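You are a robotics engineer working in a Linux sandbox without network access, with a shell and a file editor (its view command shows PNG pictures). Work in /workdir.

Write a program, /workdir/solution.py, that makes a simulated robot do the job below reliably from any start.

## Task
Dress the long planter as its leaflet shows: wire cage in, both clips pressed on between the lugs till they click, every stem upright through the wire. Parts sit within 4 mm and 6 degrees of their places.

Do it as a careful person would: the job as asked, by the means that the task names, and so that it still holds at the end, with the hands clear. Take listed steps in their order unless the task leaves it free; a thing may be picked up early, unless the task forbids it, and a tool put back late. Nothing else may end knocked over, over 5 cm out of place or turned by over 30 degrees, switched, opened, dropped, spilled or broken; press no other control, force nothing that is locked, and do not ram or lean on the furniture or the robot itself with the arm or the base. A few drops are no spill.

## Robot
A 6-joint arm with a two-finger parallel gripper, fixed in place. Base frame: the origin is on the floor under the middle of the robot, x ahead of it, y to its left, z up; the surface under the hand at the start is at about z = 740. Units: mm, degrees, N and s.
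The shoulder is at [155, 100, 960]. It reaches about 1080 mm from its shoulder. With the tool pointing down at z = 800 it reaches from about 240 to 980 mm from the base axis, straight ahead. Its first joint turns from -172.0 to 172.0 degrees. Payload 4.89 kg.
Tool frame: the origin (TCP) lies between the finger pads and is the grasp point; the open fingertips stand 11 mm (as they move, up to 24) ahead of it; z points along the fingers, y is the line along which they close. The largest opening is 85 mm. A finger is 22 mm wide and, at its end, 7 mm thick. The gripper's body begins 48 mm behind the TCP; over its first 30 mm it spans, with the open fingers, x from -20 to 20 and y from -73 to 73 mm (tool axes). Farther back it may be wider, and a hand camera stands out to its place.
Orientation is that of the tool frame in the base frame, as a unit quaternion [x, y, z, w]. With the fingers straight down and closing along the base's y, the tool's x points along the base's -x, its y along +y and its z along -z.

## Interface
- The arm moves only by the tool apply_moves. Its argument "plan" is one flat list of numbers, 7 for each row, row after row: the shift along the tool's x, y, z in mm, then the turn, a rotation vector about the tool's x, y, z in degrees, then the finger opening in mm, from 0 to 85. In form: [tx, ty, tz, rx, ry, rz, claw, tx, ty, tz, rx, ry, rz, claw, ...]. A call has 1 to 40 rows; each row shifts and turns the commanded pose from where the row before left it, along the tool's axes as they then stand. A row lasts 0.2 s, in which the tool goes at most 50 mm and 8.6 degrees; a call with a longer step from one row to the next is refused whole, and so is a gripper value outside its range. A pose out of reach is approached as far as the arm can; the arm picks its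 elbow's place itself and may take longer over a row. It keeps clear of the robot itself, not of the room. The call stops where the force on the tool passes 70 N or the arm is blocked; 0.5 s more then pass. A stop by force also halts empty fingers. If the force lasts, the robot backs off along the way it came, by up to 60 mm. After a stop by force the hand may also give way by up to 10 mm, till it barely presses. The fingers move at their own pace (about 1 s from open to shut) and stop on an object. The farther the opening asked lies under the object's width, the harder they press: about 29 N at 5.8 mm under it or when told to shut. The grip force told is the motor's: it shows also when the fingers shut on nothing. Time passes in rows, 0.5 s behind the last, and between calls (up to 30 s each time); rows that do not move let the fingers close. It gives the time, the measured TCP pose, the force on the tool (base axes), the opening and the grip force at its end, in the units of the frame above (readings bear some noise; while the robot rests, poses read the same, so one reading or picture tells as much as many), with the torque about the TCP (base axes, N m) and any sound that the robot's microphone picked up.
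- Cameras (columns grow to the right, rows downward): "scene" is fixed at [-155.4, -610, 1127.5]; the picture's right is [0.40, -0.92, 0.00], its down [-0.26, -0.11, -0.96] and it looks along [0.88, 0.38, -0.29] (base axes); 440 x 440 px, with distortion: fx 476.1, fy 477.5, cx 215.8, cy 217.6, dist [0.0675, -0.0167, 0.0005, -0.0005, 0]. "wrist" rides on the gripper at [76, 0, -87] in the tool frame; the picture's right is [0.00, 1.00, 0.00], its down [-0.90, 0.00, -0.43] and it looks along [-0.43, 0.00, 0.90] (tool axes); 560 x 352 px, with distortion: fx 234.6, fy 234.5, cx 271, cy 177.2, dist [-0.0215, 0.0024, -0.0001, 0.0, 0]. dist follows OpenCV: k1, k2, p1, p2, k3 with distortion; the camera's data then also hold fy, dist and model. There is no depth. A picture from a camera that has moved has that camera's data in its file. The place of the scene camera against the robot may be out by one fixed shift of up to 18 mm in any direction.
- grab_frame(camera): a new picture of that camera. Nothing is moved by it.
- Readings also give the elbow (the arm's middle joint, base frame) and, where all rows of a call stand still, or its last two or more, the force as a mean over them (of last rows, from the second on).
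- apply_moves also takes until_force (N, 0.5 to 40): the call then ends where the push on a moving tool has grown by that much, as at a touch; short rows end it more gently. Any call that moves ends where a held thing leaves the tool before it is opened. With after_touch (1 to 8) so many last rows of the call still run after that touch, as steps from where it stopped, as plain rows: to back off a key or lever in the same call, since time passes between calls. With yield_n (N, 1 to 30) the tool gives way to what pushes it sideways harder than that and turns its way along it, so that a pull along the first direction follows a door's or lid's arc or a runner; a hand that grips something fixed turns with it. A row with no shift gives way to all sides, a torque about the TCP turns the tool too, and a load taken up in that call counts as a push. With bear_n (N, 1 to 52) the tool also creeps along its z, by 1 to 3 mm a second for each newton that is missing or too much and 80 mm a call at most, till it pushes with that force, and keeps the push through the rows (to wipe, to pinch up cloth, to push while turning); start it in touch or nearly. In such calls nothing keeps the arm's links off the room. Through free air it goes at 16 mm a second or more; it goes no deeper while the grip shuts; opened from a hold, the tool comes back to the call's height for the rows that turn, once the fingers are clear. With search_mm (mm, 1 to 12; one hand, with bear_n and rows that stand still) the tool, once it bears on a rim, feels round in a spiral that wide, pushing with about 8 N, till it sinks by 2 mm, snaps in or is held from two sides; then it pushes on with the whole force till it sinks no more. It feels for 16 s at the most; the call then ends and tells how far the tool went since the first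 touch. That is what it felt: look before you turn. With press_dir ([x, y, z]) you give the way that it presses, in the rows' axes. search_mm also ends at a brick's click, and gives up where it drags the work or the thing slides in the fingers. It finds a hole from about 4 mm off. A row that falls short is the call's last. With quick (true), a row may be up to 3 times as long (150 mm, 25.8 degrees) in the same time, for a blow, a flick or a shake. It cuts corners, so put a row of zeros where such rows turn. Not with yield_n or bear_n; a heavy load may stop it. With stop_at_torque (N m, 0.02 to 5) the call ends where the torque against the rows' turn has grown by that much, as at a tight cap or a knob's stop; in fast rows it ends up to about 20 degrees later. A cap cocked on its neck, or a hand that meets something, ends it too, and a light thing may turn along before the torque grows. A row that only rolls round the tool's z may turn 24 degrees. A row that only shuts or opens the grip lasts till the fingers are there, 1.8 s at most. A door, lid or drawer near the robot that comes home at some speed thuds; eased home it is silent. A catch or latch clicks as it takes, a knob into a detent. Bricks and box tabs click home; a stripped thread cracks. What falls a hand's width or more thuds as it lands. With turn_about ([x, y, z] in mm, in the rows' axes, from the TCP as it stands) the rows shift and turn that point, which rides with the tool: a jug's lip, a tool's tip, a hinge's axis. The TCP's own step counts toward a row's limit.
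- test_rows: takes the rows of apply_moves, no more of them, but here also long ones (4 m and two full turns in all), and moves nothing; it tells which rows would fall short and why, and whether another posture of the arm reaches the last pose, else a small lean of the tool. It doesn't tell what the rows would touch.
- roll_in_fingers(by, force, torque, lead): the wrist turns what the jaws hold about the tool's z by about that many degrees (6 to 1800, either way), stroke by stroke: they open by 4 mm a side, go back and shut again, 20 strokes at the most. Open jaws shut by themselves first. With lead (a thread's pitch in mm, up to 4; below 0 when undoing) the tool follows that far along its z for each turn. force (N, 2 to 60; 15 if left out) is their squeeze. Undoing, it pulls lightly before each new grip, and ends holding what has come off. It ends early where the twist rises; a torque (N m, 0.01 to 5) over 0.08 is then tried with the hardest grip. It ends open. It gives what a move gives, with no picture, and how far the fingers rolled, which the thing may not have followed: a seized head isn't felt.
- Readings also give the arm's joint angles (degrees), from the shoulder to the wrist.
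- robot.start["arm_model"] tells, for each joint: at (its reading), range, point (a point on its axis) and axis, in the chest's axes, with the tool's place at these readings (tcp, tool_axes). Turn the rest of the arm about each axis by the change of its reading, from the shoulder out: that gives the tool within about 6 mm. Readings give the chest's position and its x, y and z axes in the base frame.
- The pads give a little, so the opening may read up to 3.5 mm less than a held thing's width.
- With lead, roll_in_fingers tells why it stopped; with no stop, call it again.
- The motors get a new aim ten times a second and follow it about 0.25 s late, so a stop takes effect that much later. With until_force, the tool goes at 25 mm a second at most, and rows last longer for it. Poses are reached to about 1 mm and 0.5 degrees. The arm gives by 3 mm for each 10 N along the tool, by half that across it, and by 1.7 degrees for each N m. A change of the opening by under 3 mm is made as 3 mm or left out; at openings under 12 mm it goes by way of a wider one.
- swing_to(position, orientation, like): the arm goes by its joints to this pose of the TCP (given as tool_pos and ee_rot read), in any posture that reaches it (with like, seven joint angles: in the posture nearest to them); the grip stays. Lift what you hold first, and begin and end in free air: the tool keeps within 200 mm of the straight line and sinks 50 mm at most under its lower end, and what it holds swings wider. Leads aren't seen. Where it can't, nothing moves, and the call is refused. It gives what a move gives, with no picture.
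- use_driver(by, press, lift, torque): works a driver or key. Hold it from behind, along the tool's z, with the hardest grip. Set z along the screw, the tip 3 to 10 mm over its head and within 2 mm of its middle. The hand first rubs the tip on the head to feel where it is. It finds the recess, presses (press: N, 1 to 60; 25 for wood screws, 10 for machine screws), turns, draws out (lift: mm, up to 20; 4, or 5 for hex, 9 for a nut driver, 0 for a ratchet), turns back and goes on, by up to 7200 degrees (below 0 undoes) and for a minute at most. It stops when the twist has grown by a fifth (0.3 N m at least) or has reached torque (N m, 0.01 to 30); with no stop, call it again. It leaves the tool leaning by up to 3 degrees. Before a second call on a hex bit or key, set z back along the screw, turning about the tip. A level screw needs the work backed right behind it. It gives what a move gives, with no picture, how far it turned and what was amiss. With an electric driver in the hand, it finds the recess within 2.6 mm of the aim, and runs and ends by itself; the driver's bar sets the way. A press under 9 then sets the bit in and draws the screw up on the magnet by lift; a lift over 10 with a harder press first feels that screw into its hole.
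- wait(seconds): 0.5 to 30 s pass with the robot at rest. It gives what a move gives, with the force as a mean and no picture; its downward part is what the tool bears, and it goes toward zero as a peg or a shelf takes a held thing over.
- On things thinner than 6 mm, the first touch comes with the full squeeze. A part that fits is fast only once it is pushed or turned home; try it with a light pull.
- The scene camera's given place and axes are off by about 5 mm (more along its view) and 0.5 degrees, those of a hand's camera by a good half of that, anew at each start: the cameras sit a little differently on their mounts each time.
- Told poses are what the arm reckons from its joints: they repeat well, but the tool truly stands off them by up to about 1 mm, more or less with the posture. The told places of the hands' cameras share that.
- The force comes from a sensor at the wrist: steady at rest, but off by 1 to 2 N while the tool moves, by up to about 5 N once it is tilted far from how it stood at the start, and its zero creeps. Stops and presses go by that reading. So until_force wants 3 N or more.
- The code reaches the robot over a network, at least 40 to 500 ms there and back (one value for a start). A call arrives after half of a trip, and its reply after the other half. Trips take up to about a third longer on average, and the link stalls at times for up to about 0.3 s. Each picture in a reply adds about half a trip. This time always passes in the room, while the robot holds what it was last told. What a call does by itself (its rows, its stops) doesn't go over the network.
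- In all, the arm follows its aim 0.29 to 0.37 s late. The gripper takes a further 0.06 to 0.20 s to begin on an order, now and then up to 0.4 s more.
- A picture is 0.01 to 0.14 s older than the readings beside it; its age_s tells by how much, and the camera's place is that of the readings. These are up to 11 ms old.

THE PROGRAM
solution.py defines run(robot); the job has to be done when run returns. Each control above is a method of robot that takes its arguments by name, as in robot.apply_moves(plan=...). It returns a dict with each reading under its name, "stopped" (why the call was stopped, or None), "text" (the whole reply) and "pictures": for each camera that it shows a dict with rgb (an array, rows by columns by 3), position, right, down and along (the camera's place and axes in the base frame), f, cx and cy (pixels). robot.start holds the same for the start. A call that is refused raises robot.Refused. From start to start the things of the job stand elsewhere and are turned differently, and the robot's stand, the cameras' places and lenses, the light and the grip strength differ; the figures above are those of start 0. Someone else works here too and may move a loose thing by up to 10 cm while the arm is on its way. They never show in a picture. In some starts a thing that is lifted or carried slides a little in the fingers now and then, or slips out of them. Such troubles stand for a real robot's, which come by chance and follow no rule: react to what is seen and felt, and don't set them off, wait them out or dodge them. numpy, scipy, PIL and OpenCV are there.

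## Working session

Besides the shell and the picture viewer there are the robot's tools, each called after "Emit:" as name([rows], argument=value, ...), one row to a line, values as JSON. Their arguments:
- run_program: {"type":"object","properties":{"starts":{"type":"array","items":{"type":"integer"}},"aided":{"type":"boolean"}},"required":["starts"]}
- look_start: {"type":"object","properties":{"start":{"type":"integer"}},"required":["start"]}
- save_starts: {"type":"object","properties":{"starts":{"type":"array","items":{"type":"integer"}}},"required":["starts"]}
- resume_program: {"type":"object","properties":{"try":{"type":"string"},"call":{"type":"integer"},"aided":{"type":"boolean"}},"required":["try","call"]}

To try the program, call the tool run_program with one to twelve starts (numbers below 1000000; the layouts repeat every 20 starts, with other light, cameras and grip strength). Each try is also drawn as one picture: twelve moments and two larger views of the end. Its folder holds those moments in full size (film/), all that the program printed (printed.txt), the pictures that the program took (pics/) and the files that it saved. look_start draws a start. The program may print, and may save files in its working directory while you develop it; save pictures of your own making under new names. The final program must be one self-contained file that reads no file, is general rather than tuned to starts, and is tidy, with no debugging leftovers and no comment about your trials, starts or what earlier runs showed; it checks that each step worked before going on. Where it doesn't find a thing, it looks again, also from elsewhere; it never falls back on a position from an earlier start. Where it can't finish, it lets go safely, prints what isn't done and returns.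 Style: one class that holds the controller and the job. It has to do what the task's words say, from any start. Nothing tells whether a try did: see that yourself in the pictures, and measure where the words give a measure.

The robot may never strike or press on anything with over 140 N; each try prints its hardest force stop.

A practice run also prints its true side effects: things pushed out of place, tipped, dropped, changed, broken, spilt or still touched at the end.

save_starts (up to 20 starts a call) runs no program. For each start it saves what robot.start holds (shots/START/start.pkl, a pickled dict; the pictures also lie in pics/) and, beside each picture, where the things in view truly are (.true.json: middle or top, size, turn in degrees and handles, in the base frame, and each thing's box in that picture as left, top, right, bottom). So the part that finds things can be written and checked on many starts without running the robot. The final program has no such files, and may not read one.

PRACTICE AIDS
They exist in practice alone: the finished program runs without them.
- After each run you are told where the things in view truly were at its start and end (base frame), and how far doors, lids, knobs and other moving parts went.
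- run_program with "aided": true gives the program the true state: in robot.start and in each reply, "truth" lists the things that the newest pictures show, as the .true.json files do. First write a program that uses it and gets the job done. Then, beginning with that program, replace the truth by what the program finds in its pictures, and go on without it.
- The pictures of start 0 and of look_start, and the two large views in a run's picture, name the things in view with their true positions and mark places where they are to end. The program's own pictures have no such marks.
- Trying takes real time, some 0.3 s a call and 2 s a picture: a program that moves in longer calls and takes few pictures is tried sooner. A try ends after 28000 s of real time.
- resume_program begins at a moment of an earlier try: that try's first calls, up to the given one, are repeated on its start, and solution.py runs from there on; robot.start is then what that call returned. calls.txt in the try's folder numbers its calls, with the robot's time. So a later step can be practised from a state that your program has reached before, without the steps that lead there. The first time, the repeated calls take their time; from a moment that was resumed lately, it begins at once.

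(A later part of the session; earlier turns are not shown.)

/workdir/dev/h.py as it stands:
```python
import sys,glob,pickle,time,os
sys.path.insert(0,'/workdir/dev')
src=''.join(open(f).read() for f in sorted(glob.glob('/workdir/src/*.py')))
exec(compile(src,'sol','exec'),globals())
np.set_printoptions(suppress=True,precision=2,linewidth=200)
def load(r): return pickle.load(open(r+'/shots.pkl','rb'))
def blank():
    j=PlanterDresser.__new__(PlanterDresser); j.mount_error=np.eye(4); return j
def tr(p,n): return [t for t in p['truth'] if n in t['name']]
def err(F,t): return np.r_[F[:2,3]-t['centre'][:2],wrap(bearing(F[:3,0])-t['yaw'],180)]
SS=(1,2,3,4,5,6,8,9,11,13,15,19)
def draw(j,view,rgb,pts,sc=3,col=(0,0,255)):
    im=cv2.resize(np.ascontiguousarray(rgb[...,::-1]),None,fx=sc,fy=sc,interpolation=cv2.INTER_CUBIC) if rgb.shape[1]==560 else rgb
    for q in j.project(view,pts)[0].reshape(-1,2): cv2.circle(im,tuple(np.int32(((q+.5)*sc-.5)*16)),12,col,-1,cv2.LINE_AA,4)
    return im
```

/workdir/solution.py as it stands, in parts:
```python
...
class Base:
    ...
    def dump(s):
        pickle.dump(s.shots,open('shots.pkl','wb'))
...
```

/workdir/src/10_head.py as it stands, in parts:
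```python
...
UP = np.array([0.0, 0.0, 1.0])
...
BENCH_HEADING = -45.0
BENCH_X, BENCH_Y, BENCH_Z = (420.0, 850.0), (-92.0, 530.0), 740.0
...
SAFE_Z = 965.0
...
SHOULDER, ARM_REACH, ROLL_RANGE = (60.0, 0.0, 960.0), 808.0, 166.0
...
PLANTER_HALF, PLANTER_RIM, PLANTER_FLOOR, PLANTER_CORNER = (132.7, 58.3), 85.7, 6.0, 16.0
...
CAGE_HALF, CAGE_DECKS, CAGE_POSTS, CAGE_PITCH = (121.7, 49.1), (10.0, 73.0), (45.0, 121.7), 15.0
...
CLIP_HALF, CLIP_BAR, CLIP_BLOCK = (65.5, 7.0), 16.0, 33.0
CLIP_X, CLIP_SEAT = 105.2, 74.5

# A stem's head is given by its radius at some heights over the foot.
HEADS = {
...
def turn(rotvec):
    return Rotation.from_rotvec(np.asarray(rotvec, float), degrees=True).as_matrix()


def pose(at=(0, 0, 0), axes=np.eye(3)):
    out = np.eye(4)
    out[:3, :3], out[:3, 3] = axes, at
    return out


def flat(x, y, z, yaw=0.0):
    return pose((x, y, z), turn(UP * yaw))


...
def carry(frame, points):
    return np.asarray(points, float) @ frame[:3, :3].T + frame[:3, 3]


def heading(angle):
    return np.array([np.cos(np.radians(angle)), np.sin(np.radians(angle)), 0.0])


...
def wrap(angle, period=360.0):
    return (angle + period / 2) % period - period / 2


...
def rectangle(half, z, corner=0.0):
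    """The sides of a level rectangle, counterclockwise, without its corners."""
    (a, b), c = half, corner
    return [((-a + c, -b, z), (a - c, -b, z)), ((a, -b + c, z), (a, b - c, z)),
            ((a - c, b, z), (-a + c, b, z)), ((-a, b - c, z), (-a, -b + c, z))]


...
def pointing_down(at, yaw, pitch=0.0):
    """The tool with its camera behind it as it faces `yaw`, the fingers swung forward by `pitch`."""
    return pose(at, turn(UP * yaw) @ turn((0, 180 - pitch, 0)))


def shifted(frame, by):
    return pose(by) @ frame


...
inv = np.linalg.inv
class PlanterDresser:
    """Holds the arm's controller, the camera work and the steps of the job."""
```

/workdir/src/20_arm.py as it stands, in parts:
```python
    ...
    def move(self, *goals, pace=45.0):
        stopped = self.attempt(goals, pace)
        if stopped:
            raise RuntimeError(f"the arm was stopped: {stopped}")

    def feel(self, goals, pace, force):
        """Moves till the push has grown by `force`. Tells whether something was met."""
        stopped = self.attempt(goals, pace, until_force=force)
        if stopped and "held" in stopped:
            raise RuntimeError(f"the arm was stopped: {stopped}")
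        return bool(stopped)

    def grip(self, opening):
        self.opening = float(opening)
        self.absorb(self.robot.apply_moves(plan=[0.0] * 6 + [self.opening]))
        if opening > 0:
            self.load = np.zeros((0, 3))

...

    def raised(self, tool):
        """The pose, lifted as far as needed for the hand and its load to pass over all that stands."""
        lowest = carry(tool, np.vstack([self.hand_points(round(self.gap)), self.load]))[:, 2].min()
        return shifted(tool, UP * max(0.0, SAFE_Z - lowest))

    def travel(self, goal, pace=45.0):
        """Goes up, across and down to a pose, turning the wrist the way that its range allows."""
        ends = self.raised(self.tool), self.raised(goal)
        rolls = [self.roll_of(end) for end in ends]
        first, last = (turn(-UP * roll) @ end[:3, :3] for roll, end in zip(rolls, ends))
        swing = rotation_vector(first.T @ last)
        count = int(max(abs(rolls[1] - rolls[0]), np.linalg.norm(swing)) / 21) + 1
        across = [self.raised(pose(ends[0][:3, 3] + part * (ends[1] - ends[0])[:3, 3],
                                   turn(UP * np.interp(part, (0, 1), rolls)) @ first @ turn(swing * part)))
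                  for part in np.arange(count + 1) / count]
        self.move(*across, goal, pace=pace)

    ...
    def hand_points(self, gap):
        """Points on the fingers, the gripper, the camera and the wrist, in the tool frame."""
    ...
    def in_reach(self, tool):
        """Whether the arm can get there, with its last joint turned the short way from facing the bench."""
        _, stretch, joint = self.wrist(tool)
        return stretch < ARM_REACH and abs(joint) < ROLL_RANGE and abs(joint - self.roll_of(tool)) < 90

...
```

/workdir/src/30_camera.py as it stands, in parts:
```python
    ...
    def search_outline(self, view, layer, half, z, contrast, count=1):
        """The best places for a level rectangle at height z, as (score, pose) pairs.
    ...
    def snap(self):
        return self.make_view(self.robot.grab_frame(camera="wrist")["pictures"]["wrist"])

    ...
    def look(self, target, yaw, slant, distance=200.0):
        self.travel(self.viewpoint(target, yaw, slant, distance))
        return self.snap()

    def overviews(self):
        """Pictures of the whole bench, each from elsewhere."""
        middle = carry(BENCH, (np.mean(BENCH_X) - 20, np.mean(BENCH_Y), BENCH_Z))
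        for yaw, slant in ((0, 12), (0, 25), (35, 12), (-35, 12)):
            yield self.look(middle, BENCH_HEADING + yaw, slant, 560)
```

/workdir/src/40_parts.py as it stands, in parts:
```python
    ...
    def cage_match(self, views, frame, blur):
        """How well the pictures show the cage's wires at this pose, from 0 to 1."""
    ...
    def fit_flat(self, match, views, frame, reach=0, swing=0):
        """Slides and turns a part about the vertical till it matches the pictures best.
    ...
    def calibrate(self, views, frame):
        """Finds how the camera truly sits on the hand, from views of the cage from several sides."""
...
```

```bash
cd /workdir; python3 - <<'EOF'
import json,pickle,numpy as np
d=json.load(open('shots/0/pics/000_wrist.true.json'))
print(type(d)); d=d if isinstance(d,list) else d.get('things',d)
for t in d[:4]: print(t)
for s in (0,5,13):
    st=pickle.load(open(f'shots/{s}/start.pkl','rb')); print([k for k in st]); print(st['arm_model'] if s==0 else [ (j['point'],j['at']) for j in st['arm_model']['joints']][:1] if 'joints' in st['arm_model'] else '')
EOF
cat dev/base.py | head -60; tail -30 runs/013_start7/printed.txt | cut -c1-250
```

```text
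<class 'dict'>
{'name': 'long planter', 'centre': [653.0, -328.0, 783.0], 'size': [270.0, 130.0, 87.0], 'yaw': -149.0, 'tilt': 0, 'foot_top_z': [740.0, 827.0], 'box': [119, 150, 250, 280]}
{'name': 'wire cage', 'centre': [509.0, -208.0, 790.0], 'size': [246.0, 101.0, 100.0], 'yaw': -135.0, 'tilt': 0, 'foot_top_z': [740.0, 840.0], 'box': [172, 83, 312, 216]}
{'name': 'tall pink dahlia', 'centre': [722.0, -39.0, 845.0], 'size': [49.0, 47.0, 199.0], 'yaw': -136.0, 'tilt': 3, 'foot_top_z': [744.0, 946.0], 'box': [324, 257, 354, 313]}
{'name': 'tall orange ranunculus', 'centre': [767.0, -86.0, 833.0], 'size': [37.0, 39.0, 175.0], 'yaw': -136.0, 'tilt': 3, 'foot_top_z': [745.0, 922.0], 'box': [298, 272, 321, 316]}
['stopped', 'text', 'time_s', 'tool_pos', 'ee_rot', 'force', 'wrist_torque', 'finger_gap', 'finger_force', 'joint angles', 'elbow', 'chest position', 'chest axes', 'pictures', 'arm_model']
{'at': [-43.48, -14.63, 0.0, 106.49, 91.86, 90.03, -43.5], 'range': [[-170.0, 170.0], [-95.0, 112.0], [0.0, 0.0], [2.0, 164.0], [-66.0, 273.0], [-170.0, 170.0], [-175.0, 175.0]], 'point': [[60.0, 0.0, 0.0], [155.0, 100.1, 0.0], [155.0, 100.1, 0.0], [-13.1, 79.0, 411.2], [271.2, -190.6, 398.5], [358.6, -98.5, 398.5], [431.1, -167.3, 298.6]], 'axis': [[0.0, 0.0, 1.0], [0.6881, 0.7257, 0.0], [0.0, 0.0, 0.0], [0.6881, 0.7257, 0.0], [-0.6881, -0.7257, 0.0], [-0.7257, 0.6881, -0.0001], [-0.0003, -0.0005, -1.0]], 'slides': [False, False, False, False, False, False, False], 'tcp': [431.1, -167.4, 156.5], 'tool_axes': [[-1.0, -0.0005, 0.0003], [-0.0005, 1.0, -0.0005], [-0.0003, -0.0005, -1.0]]}
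['stopped', 'text', 'time_s', 'tool_pos', 'ee_rot', 'force', 'wrist_torque', 'finger_gap', 'finger_force', 'joint angles', 'elbow', 'chest position', 'chest axes', 'pictures', 'arm_model']

['stopped', 'text', 'time_s', 'tool_pos', 'ee_rot', 'force', 'wrist_torque', 'finger_gap', 'finger_force', 'joint angles', 'elbow', 'chest position', 'chest axes', 'pictures', 'arm_model']

import numpy as np, cv2, pickle
from scipy.spatial.transform import Rotation as Rot

def unit(v):
    v=np.asarray(v,float); return v/np.linalg.norm(v)
def rz(a): return Rot.from_euler('z',a,degrees=True).as_matrix()
DOWN=np.diag([-1.,1,-1])
def tool(yaw,pitch=0,roll=0):
    """yaw: heading of the tool's -x; pitch>0 swings the fingers toward the heading."""
    return rz(yaw)@Rot.from_euler('y',-pitch,degrees=True).as_matrix()@Rot.from_euler('x',roll,degrees=True).as_matrix()@DOWN
def uv(u,v,z): return np.array([(u+v)/2**.5,(v-u)/2**.5,z])
CAM=np.array([76,0,-87.])
class Base:
    def __init__(s,robot):
        s.r=robot; s.take(robot.start); s.claw=85; s.shots=[]; s.pc=s.p.copy(); s.Rc=s.R.copy()
    def take(s,d):
        s.d=d; s.p=np.array(d['tool_pos'],float); s.R=Rot.from_quat(d['ee_rot']).as_matrix(); return d
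    def rows(s,pts,step=45,turn=8):
        p,R=s.pc,s.Rc; out=[]
        for q,Q in pts:
            rv=Rot.from_matrix(R.T@Q).as_rotvec()
            n=int(max(1,np.ceil(np.linalg.norm(q-p)/step),np.ceil(np.degrees(np.linalg.norm(rv))/turn)))
            dp=(q-p)/n; dR=Rot.from_rotvec(rv/n).as_matrix()
            for i in range(n):
                out.append([*(R.T@dp),*np.degrees(rv/n),s.claw]); R=R@dR
            p=q
        return out
    def go(s,p,R=None,step=45,turn=8,still=0,**k):
        R=s.Rc if R is None else R
        rows=s.rows([(np.array(p,float),R)],step,turn)+[[0,0,0,0,0,0,s.claw]]*still
        for i in range(0,len(rows),40):
            d=s.take(s.r.apply_moves(plan=[float(x) for r in rows[i:i+40] for x in r],**k))
            if d['stopped']: break
        if d['stopped']:
            e=np.array(p,float)-s.pc; t=np.clip((s.p-s.pc)@e/max(e@e,1e-9),0,1); s.pc=s.pc+t*e
        else: s.pc=np.array(p,float); s.Rc=R
        return d
    def grip(s,c,n=1):
        s.claw=c
        return s.take(s.r.apply_moves(plan=[0,0,0,0,0,0,c]*n))
    def shot(s,name='',cam='wrist'):
        d=s.r.grab_frame(camera=cam); pic=dict(d['pictures'][cam]); pic['name']=name; pic['tp']=s.p.copy(); pic['tR']=s.R.copy(); pic['truth']=d.get('truth'); pic['gap']=s.d['finger_gap']
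        s.shots.append(pic); return pic
    def dump(s):
        pickle.dump(s.shots,open('shots.pkl','wb'))
    def camgo(s,c,R,**k):
        return s.go(np.array(c)-R@CAM,R,**k)
np.set_printoptions(suppress=True,precision=1,linewidth=200)
def say(b,l):
    d=b.d; print(l,d['time_s'],np.round(b.p,1),'F',d['force'],'T',d['wrist_torque'],'gap',d['finger_gap'],d['finger_force'],(d['stopped'] or '')[:40],[x for x in d['text'].split('\n') if 'hear' in x])
def T2(p,n): return [(t['centre'],t['yaw'],t['tilt'],t['foot_top_z']) for t in (p.get('truth') or []) if n in t['name']]
Z=lambda z:np.array([0,0,z])
def aim(b,target,yaw,pitch,dist,name,lift=10):
    R=tool(yaw,pitch); a=np.radians(25.4-lift); ray=R@np.array([-np.sin(a),0,np.cos(a)])
    b.camgo(target-ray*dist,R); return b.shot(name)
['stopped', 'text', 'taken', 'truth', 'pictures']
long [-0.8  -0.02  0.3   0.09  0.16  0.06] [-0.7   0.08  0.1  -0.14  0.14  0.  ] [ 75.91   0.32 -87.79] -25.45
again [-0.8  -0.02  0.3   0.09  0.16  0.06] [-0.7   0.08  0.1  -0.14  0.14  0.  ] [ 75.91   0.47 -87.79] -25.46
still [-0.7   0.08  0.1  -0.14  0.14  0.  ] [-0.7   0.08  0.1  -0.14  0.14  0.  ] [ 75.91   0.47 -87.79] -25.46
still [-0.7   0.08  0.1  -0.14  0.14  0.  ] [-0.7   0.08  0.1  -0.14  0.14  0.  ] [ 75.91   0.47 -87.79] -25.46
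still [-0.7   0.08  0.1  -0.14  0.14  0.  ] [-0.7   0.08  0.1  -0.14  0.14  0.  ] [ 75.91   0.47 -87.79] -25.46
down [-0.6   0.08  0.1  -0.14  0.14  0.  ] [-0.6   0.08  0.1  -0.14  0.14  0.  ] [ 75.98   0.18 -87.72] -25.47
down [-0.5  -0.12  0.1  -0.14  0.14  0.  ] [-0.5  -0.12  0.2  -0.14  0.14  0.  ] [ 76.27   0.25 -87.73] -25.46
down [-0.7   0.08 -0.4   0.03  0.18 -0.07] [-0.7   0.08 -0.1  -0.14  0.14  0.  ] [ 75.95   0.47 -87.55] -25.46
down [-0.8   0.08 -0.2  -0.14  0.14  0.  ] [-0.8   0.08 -0.2  -0.14  0.14  0.  ] [ 76.02   0.32 -87.48] -25.46
side [-0.1  -0.02 -0.2  -0.14  0.14  0.  ] [-0.1  -0.02 -0.2  -0.14  0.14  0.  ] [ 76.24   0.25 -87.56] -25.48
side [-0.5  -0.02 -0.2  -0.14  0.14  0.  ] [-0.5  -0.02 -0.2  -0.14  0.14  0.  ] [ 76.24   0.25 -87.56] -25.48
side [ 0.1  -0.22 -0.1  -0.14  0.14  0.  ] [ 0.1  -0.22 -0.1  -0.14  0.14  0.  ] [ 76.31   0.4  -87.49] -25.47
side [-0.3  -0.22 -0.1  -0.14  0.14  0.  ] [-0.3  -0.22 -0.1  -0.14  0.14  0.  ] [ 76.31   0.4  -87.49] -25.47
40 [-0.6   0.08 -0.3  -0.14  0.14  0.  ] [-0.6   0.08 -0.3  -0.14  0.14  0.  ] [ 75.96   0.39 -87.84] -25.47
grip [-0.6   0.08 -0.3  -0.14  0.14  0.  ] [-0.6   0.08 -0.3  -0.14  0.14  0.  ] [ 75.96   0.39 -87.84] -25.47
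grip [-0.6   0.08 -0.3  -0.14  0.14  0.  ] [-0.6   0.08 -0.3  -0.14  0.14  0.  ] [ 75.96   0.39 -87.84] -25.47
turn [-0.1  -0.02  0.6   0.15 -0.08 -0.41] [-0.1  -0.02  0.6   0.19 -0.18 -0.42] [ 75.7    0.56 -87.06] -25.46
turn [-0.17  0.37  0.2  -0.1   0.03 -0.02] [-0.17  0.37  0.2  -0.1   0.03 -0.02] [ 76.03  -0.73 -87.35] -25.48
{'stopped': None, 'text': 'every row is in reach', 'every row is in reach': '', 'truth': [{'name': 'long planter', 'centre': [650.0, -312.0, 783.0], 'size': [270.0, 130.0, 87.0], 'yaw': -135.0, 'tilt': 0, 'foot_top_z': [740.0, 827.0]}, {'name': 'wire
{'stopped': None, 'text': 'would fall short: row 2 (row 2: joint 2 at its end (1 is at the shoulder); short by 109.0 mm and 0.0 degrees; no clear posture reaches the last pose from here)', 'would fall short': 'row 2 (row 2: joint 2 at its end (1 is a
```

```bash
cd /workdir; ls runs/011_start4/pics | head -8; ls runs/011_start4/pics | wc -l; head -5 runs/011_start4/calls.txt | cut -c1-200; cat runs/011_start4/pics/$(ls runs/011_start4/pics | grep json | sed -n 3p) | head -c 900; df -h /workdir | tail -1; du -sh runs; cat dev/t9.py | head -40
```

```text
000_scene.json
000_scene.png
000_wrist.json
000_wrist.png
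003_wrist.json
003_wrist.png
006_wrist.json
006_wrist.png
44
1 1.2 s apply_moves
2 3.5 s apply_moves
3 3.7 s grab_frame
4 5.9 s apply_moves
5 6.2 s grab_frame
{"position": [502.5, -183.2, 1287.8], "right": [0.7061, 0.7081, -0.002], "down": [0.6411, -0.6381, 0.4263], "along": [0.3007, -0.3023, -0.9046], "f": 234.6, "cx": 271.0, "cy": 177.2, "fy": 234.5, "dist": [-0.0215, 0.0024, -0.0001, 0.0, 0], "model": "radial", "age_s": 0.019}/dev/vda        252G  1.9G   80G   3% /
428M	runs
exec(open('/workdir/dev/h.py').read())
cal=pickle.load(open('dev/cal.pkl','rb')); C={k:[] for k in HEADS}; E=[]
for s in SS:
  S=load(f'runs/011_start{s}'); j=blank(); j.mount_error,c=cal[s]
  for i0,mid in ((10,(630,455,0)),(15,(660,-5,0))):
    V=[j.make_view(S[i0+k]) for k in range(4)]; t=time.time()
    T=[x for x in S[i0+2]['truth'] if any(k in x['name'] for k in HEADS)]
    VV=[V[0],V[1],V[3]]
    cs=j.shaft_candidates(VV,carry(BENCH,mid),200); good=[];bad=[]
    for c0 in cs:
        st,r=j.fit_shaft(VV,c0,46,108)
        for x in T:
            k=[k for k in HEADS if k in x['name']][0]; cen=carry(st,UP*HEADS[k][-1][0]/2)
            if np.linalg.norm(cen[:2]-x['centre'][:2])<5:
                tilt=np.degrees(np.arccos(st[2,2])); good.append((np.sqrt(r).mean()**2,np.sort(r)[1])); E.append([*(cen[:2]-x['centre'][:2]),tilt,list(HEADS).index(k)])
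                for v in V:
                    h=j.head_colour(v,st,k)
                    if h is not None: C[k].append(np.median(h,0)-[0,0,np.median(v.log[:200])])
                break
        else: bad.append(np.sqrt(r).mean()**2)
    print(s,i0,'%.1f'%(time.time()-t),len(good),np.sort([g[0] for g in good])[:3],len(bad),np.sort(bad)[::-1][:3])
E=np.array(E)
for i,k in enumerate(HEADS): print(k,np.percentile(C[k],[2,50,98],axis=0).T.ravel(),'|',E[E[:,3]==i,:3].mean(0),E[E[:,3]==i,:3].std(0))
```

```bash
cd /workdir; python3 - <<'EOF'
import re
p='src/20_arm.py'; s=open(p).read()
old=s[s.index("    def raised(self, tool):"):s.index("    def travel(")]
new='''    def pulled_in(self, tool, pivot, axis):
        """The pose, turned about a line by no more than it takes to bring it within reach, or None."""
        for angle in sorted(np.arange(-40, 41, 2), key=abs):
            turned = pose(pivot, turn(unit(axis) * angle)) @ pose(-pivot) @ tool
            if self.in_reach(turned):
                return turned
        return None

    def raised(self, tool):
        """The pose, lifted as far as needed for the hand and its load to pass over all that stands."""
        points = carry(tool, np.vstack([self.hand_points(round(self.gap)), self.load]))
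        lowest = points[points[:, 2].argmin()]
        lift = UP * max(0.0, SAFE_Z - lowest[2])
        tool, lowest = shifted(tool, lift), lowest + lift
        wrist = self.wrist(tool)[0][0]
        leaning = self.pulled_in(tool, lowest, np.cross(wrist - lowest, SHOULDER - wrist))
        return tool if leaning is None else leaning

'''
s=s.replace(old,new); open(p,'w').write(s)
p='src/10_head.py'; s=open(p).read()
s=s.replace('''# A stem's head is given''','''CAGE_GRIP, CAGE_WIDTH, CLIP_GRIP, CLIP_WIDTH = 102.0, 47.6, 43.5, 13.9

# A stem's head is given''').replace("CLIP_X, CLIP_SEAT = 105.2, 74.5\n\n","CLIP_X, CLIP_SEAT = 105.2, 74.5\n")
s=s.replace('''

def unit(v):''','''
# How a part's outline stands out from afar, given a layer's values inside, on and outside it; the
# least ratings of that, and of the part's match from close by.
OUTLINES = {
    "cage": SimpleNamespace(layer="wire", half=CAGE_HALF, top=CAGE_DECKS[1] + 1, rough=0.4, sure=0.16,
                            contrast=lambda inner, on, outer: np.tanh((on - outer) / 0.1)),
    "planter": SimpleNamespace(layer="grey", half=PLANTER_HALF, top=PLANTER_RIM + 1, rough=0.5, sure=0.33,
                               contrast=lambda inner, on, outer: np.tanh((on - inner) / 0.3) + np.tanh((on - outer) / 0.3)),
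    "clip": SimpleNamespace(layer="warm", half=CLIP_HALF, top=CLIP_BAR, rough=0.45, sure=0.48,
                            contrast=lambda inner, on, outer: np.tanh((outer - inner) / 0.6)),
}


def unit(v):''')
s=s.replace('''def shifted(frame, by):''','''def facing_away(frame):
    """Of a part's two like poses, the one whose y points away from the robot."""
    return frame if frame[:3, 1] @ heading(BENCH_HEADING) > 0 else frame @ flat(0, 0, 0, 180)


def shifted(frame, by):''')
open(p,'w').write(s)
EOF
cat > src/70_fit.py <<'EOF'
    # ------------------------------------------------------------------ the cage and the clips

    def sightings(self, name):
        """Likely places of a part on the bench, from one overview after another."""
        part = OUTLINES[name]
        for overview in self.overviews():
            for score, frame in self.search_outline(overview, part.layer, part.half, BENCH_Z + part.top, part.contrast, 4):
                if score > part.rough:
                    yield facing_away(frame)

    def find(self, name, match):
        """Searches the bench for a part and makes sure of it from close by."""
        for frame in self.sightings(name):
            view = self.look(carry(frame, UP * OUTLINES[name].top), BENCH_HEADING, 0)
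            frame, score = self.fit_flat(match, [view], frame, 8, 3)
            if score > OUTLINES[name].sure:
                return frame
        raise RuntimeError(f"the {name} is not to be found")

    def learn_camera(self):
        """Calibrates the camera on the cage, and gives the cage's pose."""
        for cage in self.sightings("cage"):
            views = [self.look(carry(cage, UP * CAGE_DECKS[1]), BENCH_HEADING + roll, slant, 250)
                     for roll, slant in ((0, 0), (0, -20), (-90, 10), (0, 40), (90, 10))]
            cage = self.calibrate(views, cage)
            if min(self.cage_match([view], cage, 0.7) for view in views) > OUTLINES["cage"].sure:
                return cage
            self.mount_error = np.eye(4)
        raise RuntimeError("the cage is not to be found")

    def pick_up(self, name, match, frame, grip, opening, width):
        """Takes a part from above, after a last look at it. Gives its pose in the hand, or None."""
        self.opening = 85.0
        self.travel(shifted(frame @ grip, UP * 80))
        frame, score = self.fit_flat(match, [self.snap()], frame, 4, 1.5)
        if score < OUTLINES[name].sure:
            return None
        self.opening = opening
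        self.move(shifted(frame @ grip, UP * 60))
        if not self.feel([frame @ grip], 20, 8):
            hold = inv(self.tool) @ frame
            self.grip(0)
            if abs(self.gap - width) < 4:
                half = OUTLINES[name].half
                self.load = carry(hold, [corner for corner, _ in rectangle(half, 0)])
                return hold
        self.grip(opening)
        self.move(shifted(self.tool, UP * 60))
        return None

    def set_cage(self):
        cage = self.learn_camera()
        self.planter = self.find("planter", self.planter_match)
        for _ in range(5):
            hold = self.pick_up("cage", self.cage_match, cage, pointing_down(UP * CAGE_GRIP, 90), 66.0, CAGE_WIDTH)
            if hold is None:
                cage = self.find("cage", self.cage_match)
                continue
            self.travel(self.planter @ pose(UP * (PLANTER_RIM + 12)) @ inv(hold))
            self.snap()
            self.feel([self.planter @ pose(UP * (PLANTER_FLOOR - 3)) @ inv(hold)], 5, 4)
            self.grip(62)
            self.move(shifted(self.tool, UP * 80))
            view = self.snap()
            self.cage, score = self.fit_flat(self.cage_match, [view], self.planter @ pose(UP * PLANTER_FLOOR), 4, 1.5)
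            self.planter, other = self.fit_flat(self.planter_match, [view], self.planter)
            print("cage", np.round((inv(self.planter) @ self.cage)[:3, 3], 1), round(score, 2), round(other, 2))
            return

    def set_clip(self, side):
        for _ in range(5):
            clip = self.find("clip", self.clip_match)
            towards = 0 if (inv(clip) @ self.planter)[0, 3] < 0 else 180
            hold = self.pick_up("clip", self.clip_match, clip, pointing_down(UP * CLIP_GRIP, towards), 34.0, CLIP_WIDTH)
            if hold is None:
                continue
            side = np.sign((inv(self.planter) @ clip)[0, 3]) if side is None else side
            seat = self.planter @ flat(side * CLIP_X, 0, CLIP_SEAT, 90 - towards)
            self.travel(shifted(seat, UP * 25) @ inv(hold))
            self.snap()
            self.feel([shifted(seat, -UP * 6) @ inv(hold)], 2, 25)
            print("clip", round((self.tool @ hold)[2, 3] - seat[2, 3], 1), "snap" in self.reply["text"])
            self.grip(34)
            self.move(shifted(self.tool, UP * 80))
            self.snap()
            return side

EOF
cat > src/90_run.py <<'EOF'
    def run(self):
        self.set_cage()
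        self.set_clip(-self.set_clip(None))


def run(robot):
    PlanterDresser(robot).run()
EOF
cat > dev/wrap.py <<'EOF'


import pickle, sys, traceback
class Spy:
    def __init__(s, robot):
        s.r = robot; s.start = robot.start; s.Refused = robot.Refused; s.log = []; s.job = None
    def __getattr__(s, name):
        def call(**k):
            d = getattr(s.r, name)(**k)
            f = sys._getframe(1); names = []
            while f and f.f_code.co_name != 'run': names.append(f.f_code.co_name); f = f.f_back
            e = {x: d.get(x) for x in ('stopped', 'time_s', 'tool_pos', 'ee_rot', 'force', 'wrist_torque', 'finger_gap', 'truth')}
            e.update(n=len(s.log) + 1, call=name, where='<'.join(names), heard=[x for x in d['text'].split('\n') if 'heard' in x], opts={a: b for a, b in k.items() if a != 'plan'})
            j = s.job
            if j: e['state'] = pickle.dumps(dict(mount_error=j.mount_error, planter=j.planter, cage=j.cage, waiting=j.waiting, planted=j.planted, load=j.load, tool=j.tool, gap=j.gap, opening=j.opening, held=getattr(j, 'held', None)))
            s.log.append(e)
            return d
        return call
def run(robot):
    np.set_printoptions(suppress=True, precision=1, linewidth=200)
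    spy = Spy(robot); job = PlanterDresser(spy); spy.job = job
    try: job.run()
    except Exception: print(traceback.format_exc()[-700:])
    finally: pickle.dump(spy.log, open('log.pkl', 'wb'))
EOF
cat > build.sh <<'EOF'
cd /workdir; cat src/*.py > solution.py; [ "$1" = final ] || cat dev/wrap.py >> solution.py; python3 -m py_compile solution.py
EOF
sh build.sh
```

```text
(no output)
```

Emit:
run_program(starts=[0,1,2,3,4,5,6,7], aided=true)

```text
start 0: the program ran to its end; ended at 72 s after 34 calls; force stops 1, the hardest at 70 N; side effects: fp red2 is still touched; picture: runs/014_start0/film.png
truly, at the start (base frame, mm): long planter middle [653.0, -328.0, 783.0], turned -149.0 degrees; wire cage middle [509.0, -208.0, 790.0], turned -135.0 degrees; tall pink dahlia middle [722.0, -39.0, 845.0], turned -136.0 degrees; tall orange ranunculus middle [767.0, -86.0, 833.0], turned -136.0 degrees; tall orange ranunculus middle [429.0, -480.0, 833.0], turned -137.0 degrees; tall green sprig middle [814.0, -135.0, 845.0], turned -136.0 degrees; tall green sprig middle [476.0, -530.0, 845.0], turned -137.0 degrees; short white ranunculus middle [785.0, -189.0, 819.0], turned -136.0 degrees; short white ranunculus middle [533.0, -502.0, 819.0], turned -137.0 degrees; short white ranunculus middle [744.0, -148.0, 819.0], turned -136.0 degrees; short white ranunculus middle [493.0, -459.0, 819.0], turned -137.0 degrees; short red rose middle [704.0, -105.0, 813.0], turned -136.0 degrees; short red rose middle [453.0, -417.0, 813.0], turned -137.0 degrees; short red rose middle [663.0, -64.0, 813.0], turned -136.0 degrees; short red rose middle [414.0, -375.0, 813.0], turned -137.0 degrees; rim clip middle [626.0, -17.0, 756.0], turned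 -42.0 degrees
truly, at the end (base frame, mm): long planter middle [653.0, -328.0, 783.0], turned -149.0 degrees; wire cage middle [654.0, -328.0, 796.0], turned -149.0 degrees; tall pink dahlia middle [723.0, -40.0, 845.0], turned -136.0 degrees; tall orange ranunculus middle [767.0, -86.0, 833.0], turned -136.0 degrees; tall orange ranunculus middle [429.0, -480.0, 833.0], turned -137.0 degrees; tall green sprig middle [814.0, -135.0, 845.0], turned -136.0 degrees; tall green sprig middle [476.0, -530.0, 845.0], turned -137.0 degrees; short white ranunculus middle [785.0, -190.0, 819.0], turned -136.0 degrees; short white ranunculus middle [533.0, -502.0, 819.0], turned -137.0 degrees; short white ranunculus middle [745.0, -148.0, 819.0], turned -136.0 degrees; short white ranunculus middle [493.0, -459.0, 819.0], turned -137.0 degrees; short red rose middle [704.0, -106.0, 813.0], turned -136.0 degrees; short red rose middle [453.0, -417.0, 813.0], turned -137.0 degrees; short red rose middle [665.0, -64.0, 813.0], turned -135.0 degrees; short red rose middle [414.0, -375.0, 813.0], turned -137.0 degrees; rim clip middle [626.0, -17.0, 756.0], turned -42.0 degrees
cage [0.3 0.  6. ] 0.29 0.4
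~~~~~~^^
  File "solution.py", line 840, in run
    self.set_clip(-self.set_clip(None))
                   ~~~~~~~~~~~~~^^^^^^
  File "solution.py", line 824, in set_clip
    hold = self.pick_up("clip", self.clip_match, clip, pointing_down(UP * CLIP_GRIP, towards), 34.0, CLIP_WIDTH)
  File "solution.py", line 789, in pick_up
    self.move(shifted(frame @ grip, UP * 60))
    ~~~~~~~~~^^^^^^^^^^^^^^^^^^^^^^^^^^^^^^^^
  File "solution.py", line 229, in move
    raise RuntimeError(f"the arm was stopped: {stopped}")
RuntimeError: the arm was stopped: stopped in row 1: the force on the tool passed its limit at 70 N (the readings are from after the stop); the commanded pose is now the measured one

start 1: the program ran to its end; ended at 120 s after 57 calls; force stops 0; side effects: none; picture: runs/014_start1/film.png
truly, at the start (base frame, mm): long planter middle [635.0, -335.0, 783.0], turned -127.0 degrees; wire cage middle [516.0, -211.0, 790.0], turned -126.0 degrees; tall pink dahlia middle [726.0, -76.0, 845.0], turned -138.0 degrees; tall orange ranunculus middle [769.0, -124.0, 833.0], turned -138.0 degrees; tall orange ranunculus middle [439.0, -499.0, 833.0], turned -140.0 degrees; tall green sprig middle [814.0, -174.0, 845.0], turned -138.0 degrees; tall green sprig middle [482.0, -551.0, 845.0], turned -140.0 degrees; short white ranunculus middle [783.0, -228.0, 819.0], turned -138.0 degrees; short white ranunculus middle [541.0, -527.0, 819.0], turned -140.0 degrees; short white ranunculus middle [744.0, -185.0, 819.0], turned -138.0 degrees; short white ranunculus middle [504.0, -482.0, 819.0], turned -140.0 degrees; short red rose middle [706.0, -141.0, 813.0], turned -138.0 degrees; short red rose middle [467.0, -437.0, 813.0], turned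 -140.0 degrees; short red rose middle [667.0, -98.0, 813.0], turned -138.0 degrees; short red rose middle [429.0, -393.0, 813.0], turned -140.0 degrees; rim clip middle [646.0, -34.0, 756.0], turned -32.0 degrees
truly, at the end (base frame, mm): long planter middle [635.0, -335.0, 783.0], turned -127.0 degrees; wire cage middle [636.0, -336.0, 796.0], turned -127.0 degrees; tall pink dahlia middle [729.0, -73.0, 845.0], turned -141.0 degrees; tall orange ranunculus middle [769.0, -124.0, 833.0], turned -138.0 degrees; tall orange ranunculus middle [439.0, -499.0, 833.0], turned -140.0 degrees; tall green sprig middle [815.0, -175.0, 845.0], turned -138.0 degrees; tall green sprig middle [482.0, -551.0, 845.0], turned -140.0 degrees; short white ranunculus middle [783.0, -228.0, 819.0], turned -138.0 degrees; short white ranunculus middle [541.0, -527.0, 819.0], turned -140.0 degrees; short white ranunculus middle [745.0, -185.0, 819.0], turned -138.0 degrees; short white ranunculus middle [504.0, -482.0, 819.0], turned -140.0 degrees; short red rose middle [706.0, -141.0, 813.0], turned -138.0 degrees; short red rose middle [467.0, -437.0, 813.0], turned -140.0 degrees; short red rose middle [667.0, -98.0, 813.0], turned -138.0 degrees; short red rose middle [429.0, -393.0, 813.0], turned -140.0 degrees; rim clip middle [703.0, -254.0, 836.0], turned -127.0 degrees
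cage [ 0.6 -0.1  6. ] 0.33 0.4
clip 4.5 False
clip -0.5 True

start 2: the program ran to its end; ended at 122 s after 59 calls; force stops 0; side effects: none; picture: runs/014_start2/film.png
truly, at the start (base frame, mm): long planter middle [652.0, -310.0, 783.0], turned -135.0 degrees; wire cage middle [522.0, -217.0, 790.0], turned -145.0 degrees; tall pink dahlia middle [781.0, -99.0, 845.0], turned -136.0 degrees; tall orange ranunculus middle [826.0, -144.0, 833.0], turned -136.0 degrees; tall orange ranunculus middle [503.0, -539.0, 833.0], turned -122.0 degrees; tall green sprig middle [874.0, -193.0, 845.0], turned -136.0 degrees; tall green sprig middle [560.0, -576.0, 845.0], turned -122.0 degrees; short white ranunculus middle [845.0, -248.0, 819.0], turned -136.0 degrees; short white ranunculus middle [608.0, -534.0, 819.0], turned -122.0 degrees; short white ranunculus middle [804.0, -207.0, 819.0], turned -135.0 degrees; short white ranunculus middle [559.0, -503.0, 819.0], turned -122.0 degrees; short red rose middle [763.0, -165.0, 813.0], turned -136.0 degrees; short red rose middle [510.0, -472.0, 813.0], turned -122.0 degrees; short red rose middle [723.0, -124.0, 813.0], turned -135.0 degrees; short red rose middle [461.0, -441.0, 813.0], turned -122.0 degrees; rim clip middle [638.0, -18.0, 756.0], turned -43.0 degrees
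truly, at the end (base frame, mm): long planter middle [652.0, -309.0, 783.0], turned -135.0 degrees; wire cage middle [653.0, -309.0, 796.0], turned -135.0 degrees; tall pink dahlia middle [781.0, -99.0, 845.0], turned -136.0 degrees; tall orange ranunculus middle [826.0, -144.0, 833.0], turned -136.0 degrees; tall orange ranunculus middle [503.0, -539.0, 833.0], turned -122.0 degrees; tall green sprig middle [874.0, -193.0, 845.0], turned -136.0 degrees; tall green sprig middle [560.0, -576.0, 845.0], turned -122.0 degrees; short white ranunculus middle [845.0, -248.0, 819.0], turned -136.0 degrees; short white ranunculus middle [608.0, -534.0, 819.0], turned -122.0 degrees; short white ranunculus middle [804.0, -207.0, 819.0], turned -135.0 degrees; short white ranunculus middle [559.0, -503.0, 819.0], turned -122.0 degrees; short red rose middle [763.0, -165.0, 813.0], turned -136.0 degrees; short red rose middle [510.0, -472.0, 813.0], turned -122.0 degrees; short red rose middle [723.0, -124.0, 813.0], turned -135.0 degrees; short red rose middle [461.0, -441.0, 813.0], turned -122.0 degrees; rim clip middle [726.0, -235.0, 832.0], turned -135.0 degrees
cage [-0.9  0.   6. ] 0.36 0.42
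clip 5.2 False
clip 0.6 True

start 3: the program ran to its end; ended at 99 s after 44 calls; force stops 1, the hardest at 70 N; side effects: none; picture: runs/014_start3/film.png
truly, at the start (base frame, mm): long planter middle [642.0, -338.0, 783.0], turned -123.0 degrees; wire cage middle [515.0, -207.0, 790.0], turned -136.0 degrees; tall pink dahlia middle [722.0, -47.0, 845.0], turned -130.0 degrees; tall orange ranunculus middle [771.0, -88.0, 833.0], turned -130.0 degrees; tall orange ranunculus middle [422.0, -490.0, 833.0], turned -131.0 degrees; tall green sprig middle [823.0, -132.0, 845.0], turned -130.0 degrees; tall green sprig middle [474.0, -534.0, 845.0], turned -131.0 degrees; short white ranunculus middle [799.0, -190.0, 819.0], turned -130.0 degrees; short white ranunculus middle [528.0, -500.0, 819.0], turned -131.0 degrees; short white ranunculus middle [755.0, -152.0, 819.0], turned -130.0 degrees; short white ranunculus middle [484.0, -462.0, 819.0], turned -131.0 degrees; short red rose middle [710.0, -115.0, 813.0], turned -130.0 degrees; short red rose middle [440.0, -424.0, 813.0], turned -131.0 degrees; short red rose middle [666.0, -77.0, 813.0], turned -130.0 degrees; short red rose middle [396.0, -386.0, 813.0], turned -131.0 degrees; rim clip middle [634.0, -25.0, 756.0], turned -48.0 degrees
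truly, at the end (base frame, mm): long planter middle [642.0, -338.0, 783.0], turned -123.0 degrees; wire cage middle [641.0, -338.0, 796.0], turned -122.0 degrees; tall pink dahlia middle [698.0, -27.0, 845.0], turned -132.0 degrees; tall orange ranunculus middle [741.0, -70.0, 833.0], turned -131.0 degrees; tall orange ranunculus middle [422.0, -490.0, 833.0], turned -131.0 degrees; tall green sprig middle [794.0, -117.0, 845.0], turned -131.0 degrees; tall green sprig middle [474.0, -534.0, 845.0], turned -131.0 degrees; short white ranunculus middle [767.0, -173.0, 819.0], turned -132.0 degrees; short white ranunculus middle [528.0, -500.0, 819.0], turned -131.0 degrees; short white ranunculus middle [725.0, -131.0, 819.0], turned -132.0 degrees; short white ranunculus middle [484.0, -462.0, 819.0], turned -131.0 degrees; short red rose middle [682.0, -96.0, 813.0], turned -131.0 degrees; short red rose middle [440.0, -424.0, 813.0], turned -131.0 degrees; short red rose middle [637.0, -57.0, 813.0], turned -88.0 degrees; short red rose middle [396.0, -386.0, 813.0], turned -131.0 degrees; rim clip middle [632.0, -23.0, 756.0], turned -43.0 degrees
cage [ 1.7 -0.8  6. ] 0.29 0.39
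~~~~~~^^
  File "solution.py", line 840, in run
    self.set_clip(-self.set_clip(None))
                   ~~~~~~~~~~~~~^^^^^^
  File "solution.py", line 824, in set_clip
    hold = self.pick_up("clip", self.clip_match, clip, pointing_down(UP * CLIP_GRIP, towards), 34.0, CLIP_WIDTH)
  File "solution.py", line 789, in pick_up
    self.move(shifted(frame @ grip, UP * 60))
    ~~~~~~~~~^^^^^^^^^^^^^^^^^^^^^^^^^^^^^^^^
  File "solution.py", line 229, in move
    raise RuntimeError(f"the arm was stopped: {stopped}")
RuntimeError: the arm was stopped: stopped in row 1: the force on the tool passed its limit at 70 N (the readings are from after the stop); the commanded pose is now the measured one

start 4: the program ran to its end; ended at 189 s after 87 calls; force stops 0; side effects: none; picture: runs/014_start4/film.png
truly, at the start (base frame, mm): long planter middle [641.0, -329.0, 783.0], turned -150.0 degrees; wire cage middle [518.0, -206.0, 790.0], turned -135.0 degrees; tall pink dahlia middle [754.0, -72.0, 845.0], turned -141.0 degrees; tall orange ranunculus middle [794.0, -122.0, 833.0], turned -141.0 degrees; tall orange ranunculus middle [418.0, -496.0, 833.0], turned -138.0 degrees; tall green sprig middle [836.0, -175.0, 845.0], turned -141.0 degrees; tall green sprig middle [463.0, -546.0, 845.0], turned -138.0 degrees; short white ranunculus middle [802.0, -227.0, 819.0], turned -141.0 degrees; short white ranunculus middle [521.0, -520.0, 819.0], turned -138.0 degrees; short white ranunculus middle [766.0, -181.0, 819.0], turned -141.0 degrees; short white ranunculus middle [483.0, -477.0, 819.0], turned -138.0 degrees; short red rose middle [729.0, -136.0, 813.0], turned -141.0 degrees; short red rose middle [444.0, -433.0, 813.0], turned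 -138.0 degrees; short red rose middle [693.0, -90.0, 813.0], turned -141.0 degrees; short red rose middle [405.0, -390.0, 813.0], turned -138.0 degrees; rim clip middle [651.0, -35.0, 756.0], turned -36.0 degrees
truly, at the end (base frame, mm): long planter middle [641.0, -329.0, 783.0], turned -150.0 degrees; wire cage middle [642.0, -328.0, 796.0], turned -150.0 degrees; tall pink dahlia middle [751.0, -75.0, 845.0], turned -140.0 degrees; tall orange ranunculus middle [792.0, -124.0, 833.0], turned -140.0 degrees; tall orange ranunculus middle [418.0, -496.0, 833.0], turned -138.0 degrees; tall green sprig middle [836.0, -177.0, 845.0], turned -140.0 degrees; tall green sprig middle [463.0, -546.0, 845.0], turned -138.0 degrees; short white ranunculus middle [803.0, -229.0, 819.0], turned -140.0 degrees; short white ranunculus middle [521.0, -520.0, 819.0], turned -138.0 degrees; short white ranunculus middle [765.0, -184.0, 819.0], turned -140.0 degrees; short white ranunculus middle [483.0, -477.0, 819.0], turned -138.0 degrees; short red rose middle [728.0, -140.0, 813.0], turned -140.0 degrees; short red rose middle [444.0, -433.0, 813.0], turned -138.0 degrees; short red rose middle [692.0, -94.0, 813.0], turned -140.0 degrees; short red rose middle [405.0, -390.0, 813.0], turned -138.0 degrees; rim clip middle [732.0, -277.0, 832.0], turned -150.0 degrees
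cage [-0.6 -0.3  6. ] 0.31 0.41
clip 0.6 False
clip 0.6 False

start 5: the program ran to its end; ended at 116 s after 57 calls; force stops 0; side effects: none; picture: runs/014_start5/film.png
truly, at the start (base frame, mm): long planter middle [614.0, -308.0, 783.0], turned -137.0 degrees; wire cage middle [518.0, -206.0, 790.0], turned -135.0 degrees; tall pink dahlia middle [724.0, -76.0, 845.0], turned -134.0 degrees; tall orange ranunculus middle [770.0, -121.0, 833.0], turned -134.0 degrees; tall orange ranunculus middle [435.0, -486.0, 833.0], turned -143.0 degrees; tall green sprig middle [819.0, -169.0, 845.0], turned -134.0 degrees; tall green sprig middle [476.0, -541.0, 845.0], turned -143.0 degrees; short white ranunculus middle [792.0, -224.0, 819.0], turned -134.0 degrees; short white ranunculus middle [536.0, -519.0, 819.0], turned -143.0 degrees; short white ranunculus middle [750.0, -184.0, 819.0], turned -134.0 degrees; short white ranunculus middle [501.0, -473.0, 819.0], turned -143.0 degrees; short red rose middle [708.0, -143.0, 813.0], turned -134.0 degrees; short red rose middle [466.0, -426.0, 813.0], turned -143.0 degrees; short red rose middle [666.0, -103.0, 813.0], turned -134.0 degrees; short red rose middle [431.0, -380.0, 813.0], turned -143.0 degrees; rim clip middle [646.0, -18.0, 756.0], turned -38.0 degrees
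truly, at the end (base frame, mm): long planter middle [614.0, -308.0, 783.0], turned -137.0 degrees; wire cage middle [615.0, -307.0, 796.0], turned -137.0 degrees; tall pink dahlia middle [724.0, -76.0, 845.0], turned -134.0 degrees; tall orange ranunculus middle [770.0, -121.0, 833.0], turned -134.0 degrees; tall orange ranunculus middle [435.0, -486.0, 833.0], turned -143.0 degrees; tall green sprig middle [819.0, -169.0, 845.0], turned -134.0 degrees; tall green sprig middle [476.0, -541.0, 845.0], turned -143.0 degrees; short white ranunculus middle [792.0, -224.0, 819.0], turned -134.0 degrees; short white ranunculus middle [536.0, -519.0, 819.0], turned -143.0 degrees; short white ranunculus middle [750.0, -184.0, 819.0], turned -134.0 degrees; short white ranunculus middle [501.0, -473.0, 819.0], turned -143.0 degrees; short red rose middle [708.0, -143.0, 813.0], turned -134.0 degrees; short red rose middle [466.0, -426.0, 813.0], turned -143.0 degrees; short red rose middle [666.0, -103.0, 813.0], turned -134.0 degrees; short red rose middle [431.0, -380.0, 813.0], turned -143.0 degrees; rim clip middle [691.0, -236.0, 832.0], turned -138.0 degrees
cage [-0.3 -0.   6. ] 0.35 0.39
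clip 0.6 False
clip 5.1 False

start 6: the program ran to its end; ended at 178 s after 77 calls; force stops 0; side effects: none; picture: runs/014_start6/film.png
truly, at the start (base frame, mm): long planter middle [651.0, -316.0, 783.0], turned -128.0 degrees; wire cage middle [511.0, -190.0, 790.0], turned -133.0 degrees; tall pink dahlia middle [739.0, -49.0, 845.0], turned -135.0 degrees; tall orange ranunculus middle [785.0, -94.0, 833.0], turned -135.0 degrees; tall orange ranunculus middle [452.0, -493.0, 833.0], turned -145.0 degrees; tall green sprig middle [833.0, -142.0, 845.0], turned -135.0 degrees; tall green sprig middle [490.0, -549.0, 845.0], turned -146.0 degrees; short white ranunculus middle [805.0, -197.0, 819.0], turned -135.0 degrees; short white ranunculus middle [551.0, -530.0, 819.0], turned -145.0 degrees; short white ranunculus middle [764.0, -156.0, 819.0], turned -135.0 degrees; short white ranunculus middle [518.0, -482.0, 819.0], turned -145.0 degrees; short red rose middle [722.0, -115.0, 813.0], turned -135.0 degrees; short red rose middle [485.0, -434.0, 813.0], turned -145.0 degrees; short red rose middle [681.0, -75.0, 813.0], turned -135.0 degrees; short red rose middle [452.0, -386.0, 813.0], turned -145.0 degrees; rim clip middle [655.0, -29.0, 756.0], turned -42.0 degrees
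truly, at the end (base frame, mm): long planter middle [651.0, -316.0, 783.0], turned -128.0 degrees; wire cage middle [650.0, -319.0, 833.0], turned -129.0 degrees; tall pink dahlia middle [720.0, -39.0, 845.0], turned -128.0 degrees; tall orange ranunculus middle [770.0, -88.0, 833.0], turned -130.0 degrees; tall orange ranunculus middle [452.0, -493.0, 833.0], turned -145.0 degrees; tall green sprig middle [826.0, -128.0, 845.0], turned -130.0 degrees; tall green sprig middle [490.0, -549.0, 845.0], turned -146.0 degrees; short white ranunculus middle [796.0, -187.0, 819.0], turned -130.0 degrees; short white ranunculus middle [551.0, -530.0, 819.0], turned -145.0 degrees; short white ranunculus middle [753.0, -148.0, 819.0], turned -130.0 degrees; short white ranunculus middle [518.0, -482.0, 819.0], turned -145.0 degrees; short red rose middle [710.0, -115.0, 813.0], turned -130.0 degrees; short red rose middle [485.0, -434.0, 813.0], turned -145.0 degrees; short red rose middle [665.0, -78.0, 813.0], turned -4.0 degrees; short red rose middle [452.0, -386.0, 813.0], turned -145.0 degrees; rim clip middle [655.0, -29.0, 756.0], turned -42.0 degrees
cage [-4.2  4.9  6. ] 0.04 0.69
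Traceback (most recent call last):
  File "solution.py", line 866, in run
    try: job.run()
         ~~~~~~~^^
  File "solution.py", line 840, in run
    self.set_clip(-self.set_clip(None))
                  ^^^^^^^^^^^^^^^^^^^^
TypeError: bad operand type for unary -: 'NoneType'

start 7: the program ran to its end; ended at 127 s after 57 calls; force stops 0; side effects: none; picture: runs/014_start7/film.png
truly, at the start (base frame, mm): long planter middle [650.0, -312.0, 783.0], turned -135.0 degrees; wire cage middle [522.0, -207.0, 790.0], turned -134.0 degrees; tall pink dahlia middle [744.0, -56.0, 845.0], turned -139.0 degrees; tall orange ranunculus middle [786.0, -104.0, 833.0], turned -139.0 degrees; tall orange ranunculus middle [476.0, -496.0, 833.0], turned -141.0 degrees; tall green sprig middle [830.0, -156.0, 845.0], turned -139.0 degrees; tall green sprig middle [518.0, -549.0, 845.0], turned -141.0 degrees; short white ranunculus middle [797.0, -209.0, 819.0], turned -139.0 degrees; short white ranunculus middle [577.0, -526.0, 819.0], turned -141.0 degrees; short white ranunculus middle [760.0, -165.0, 819.0], turned -139.0 degrees; short white ranunculus middle [541.0, -480.0, 819.0], turned -141.0 degrees; short red rose middle [722.0, -121.0, 813.0], turned -139.0 degrees; short red rose middle [505.0, -435.0, 813.0], turned -141.0 degrees; short red rose middle [684.0, -77.0, 813.0], turned -139.0 degrees; short red rose middle [468.0, -390.0, 813.0], turned -141.0 degrees; rim clip middle [640.0, 0.0, 756.0], turned -52.0 degrees
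truly, at the end (base frame, mm): long planter middle [650.0, -312.0, 783.0], turned -135.0 degrees; wire cage middle [650.0, -311.0, 796.0], turned -135.0 degrees; tall pink dahlia middle [744.0, -56.0, 845.0], turned -139.0 degrees; tall orange ranunculus middle [786.0, -104.0, 833.0], turned -139.0 degrees; tall orange ranunculus middle [476.0, -496.0, 833.0], turned -141.0 degrees; tall green sprig middle [830.0, -156.0, 845.0], turned -139.0 degrees; tall green sprig middle [518.0, -549.0, 845.0], turned -141.0 degrees; short white ranunculus middle [797.0, -209.0, 819.0], turned -139.0 degrees; short white ranunculus middle [577.0, -526.0, 819.0], turned -141.0 degrees; short white ranunculus middle [760.0, -165.0, 819.0], turned -139.0 degrees; short white ranunculus middle [541.0, -480.0, 819.0], turned -141.0 degrees; short red rose middle [722.0, -121.0, 813.0], turned -139.0 degrees; short red rose middle [505.0, -435.0, 813.0], turned -141.0 degrees; short red rose middle [684.0, -77.0, 813.0], turned -139.0 degrees; short red rose middle [468.0, -390.0, 813.0], turned -141.0 degrees; rim clip middle [725.0, -239.0, 832.0], turned -136.0 degrees
cage [-0.2 -1.9  6. ] 0.27 0.38
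clip 0.7 False
clip 0.4 False
```

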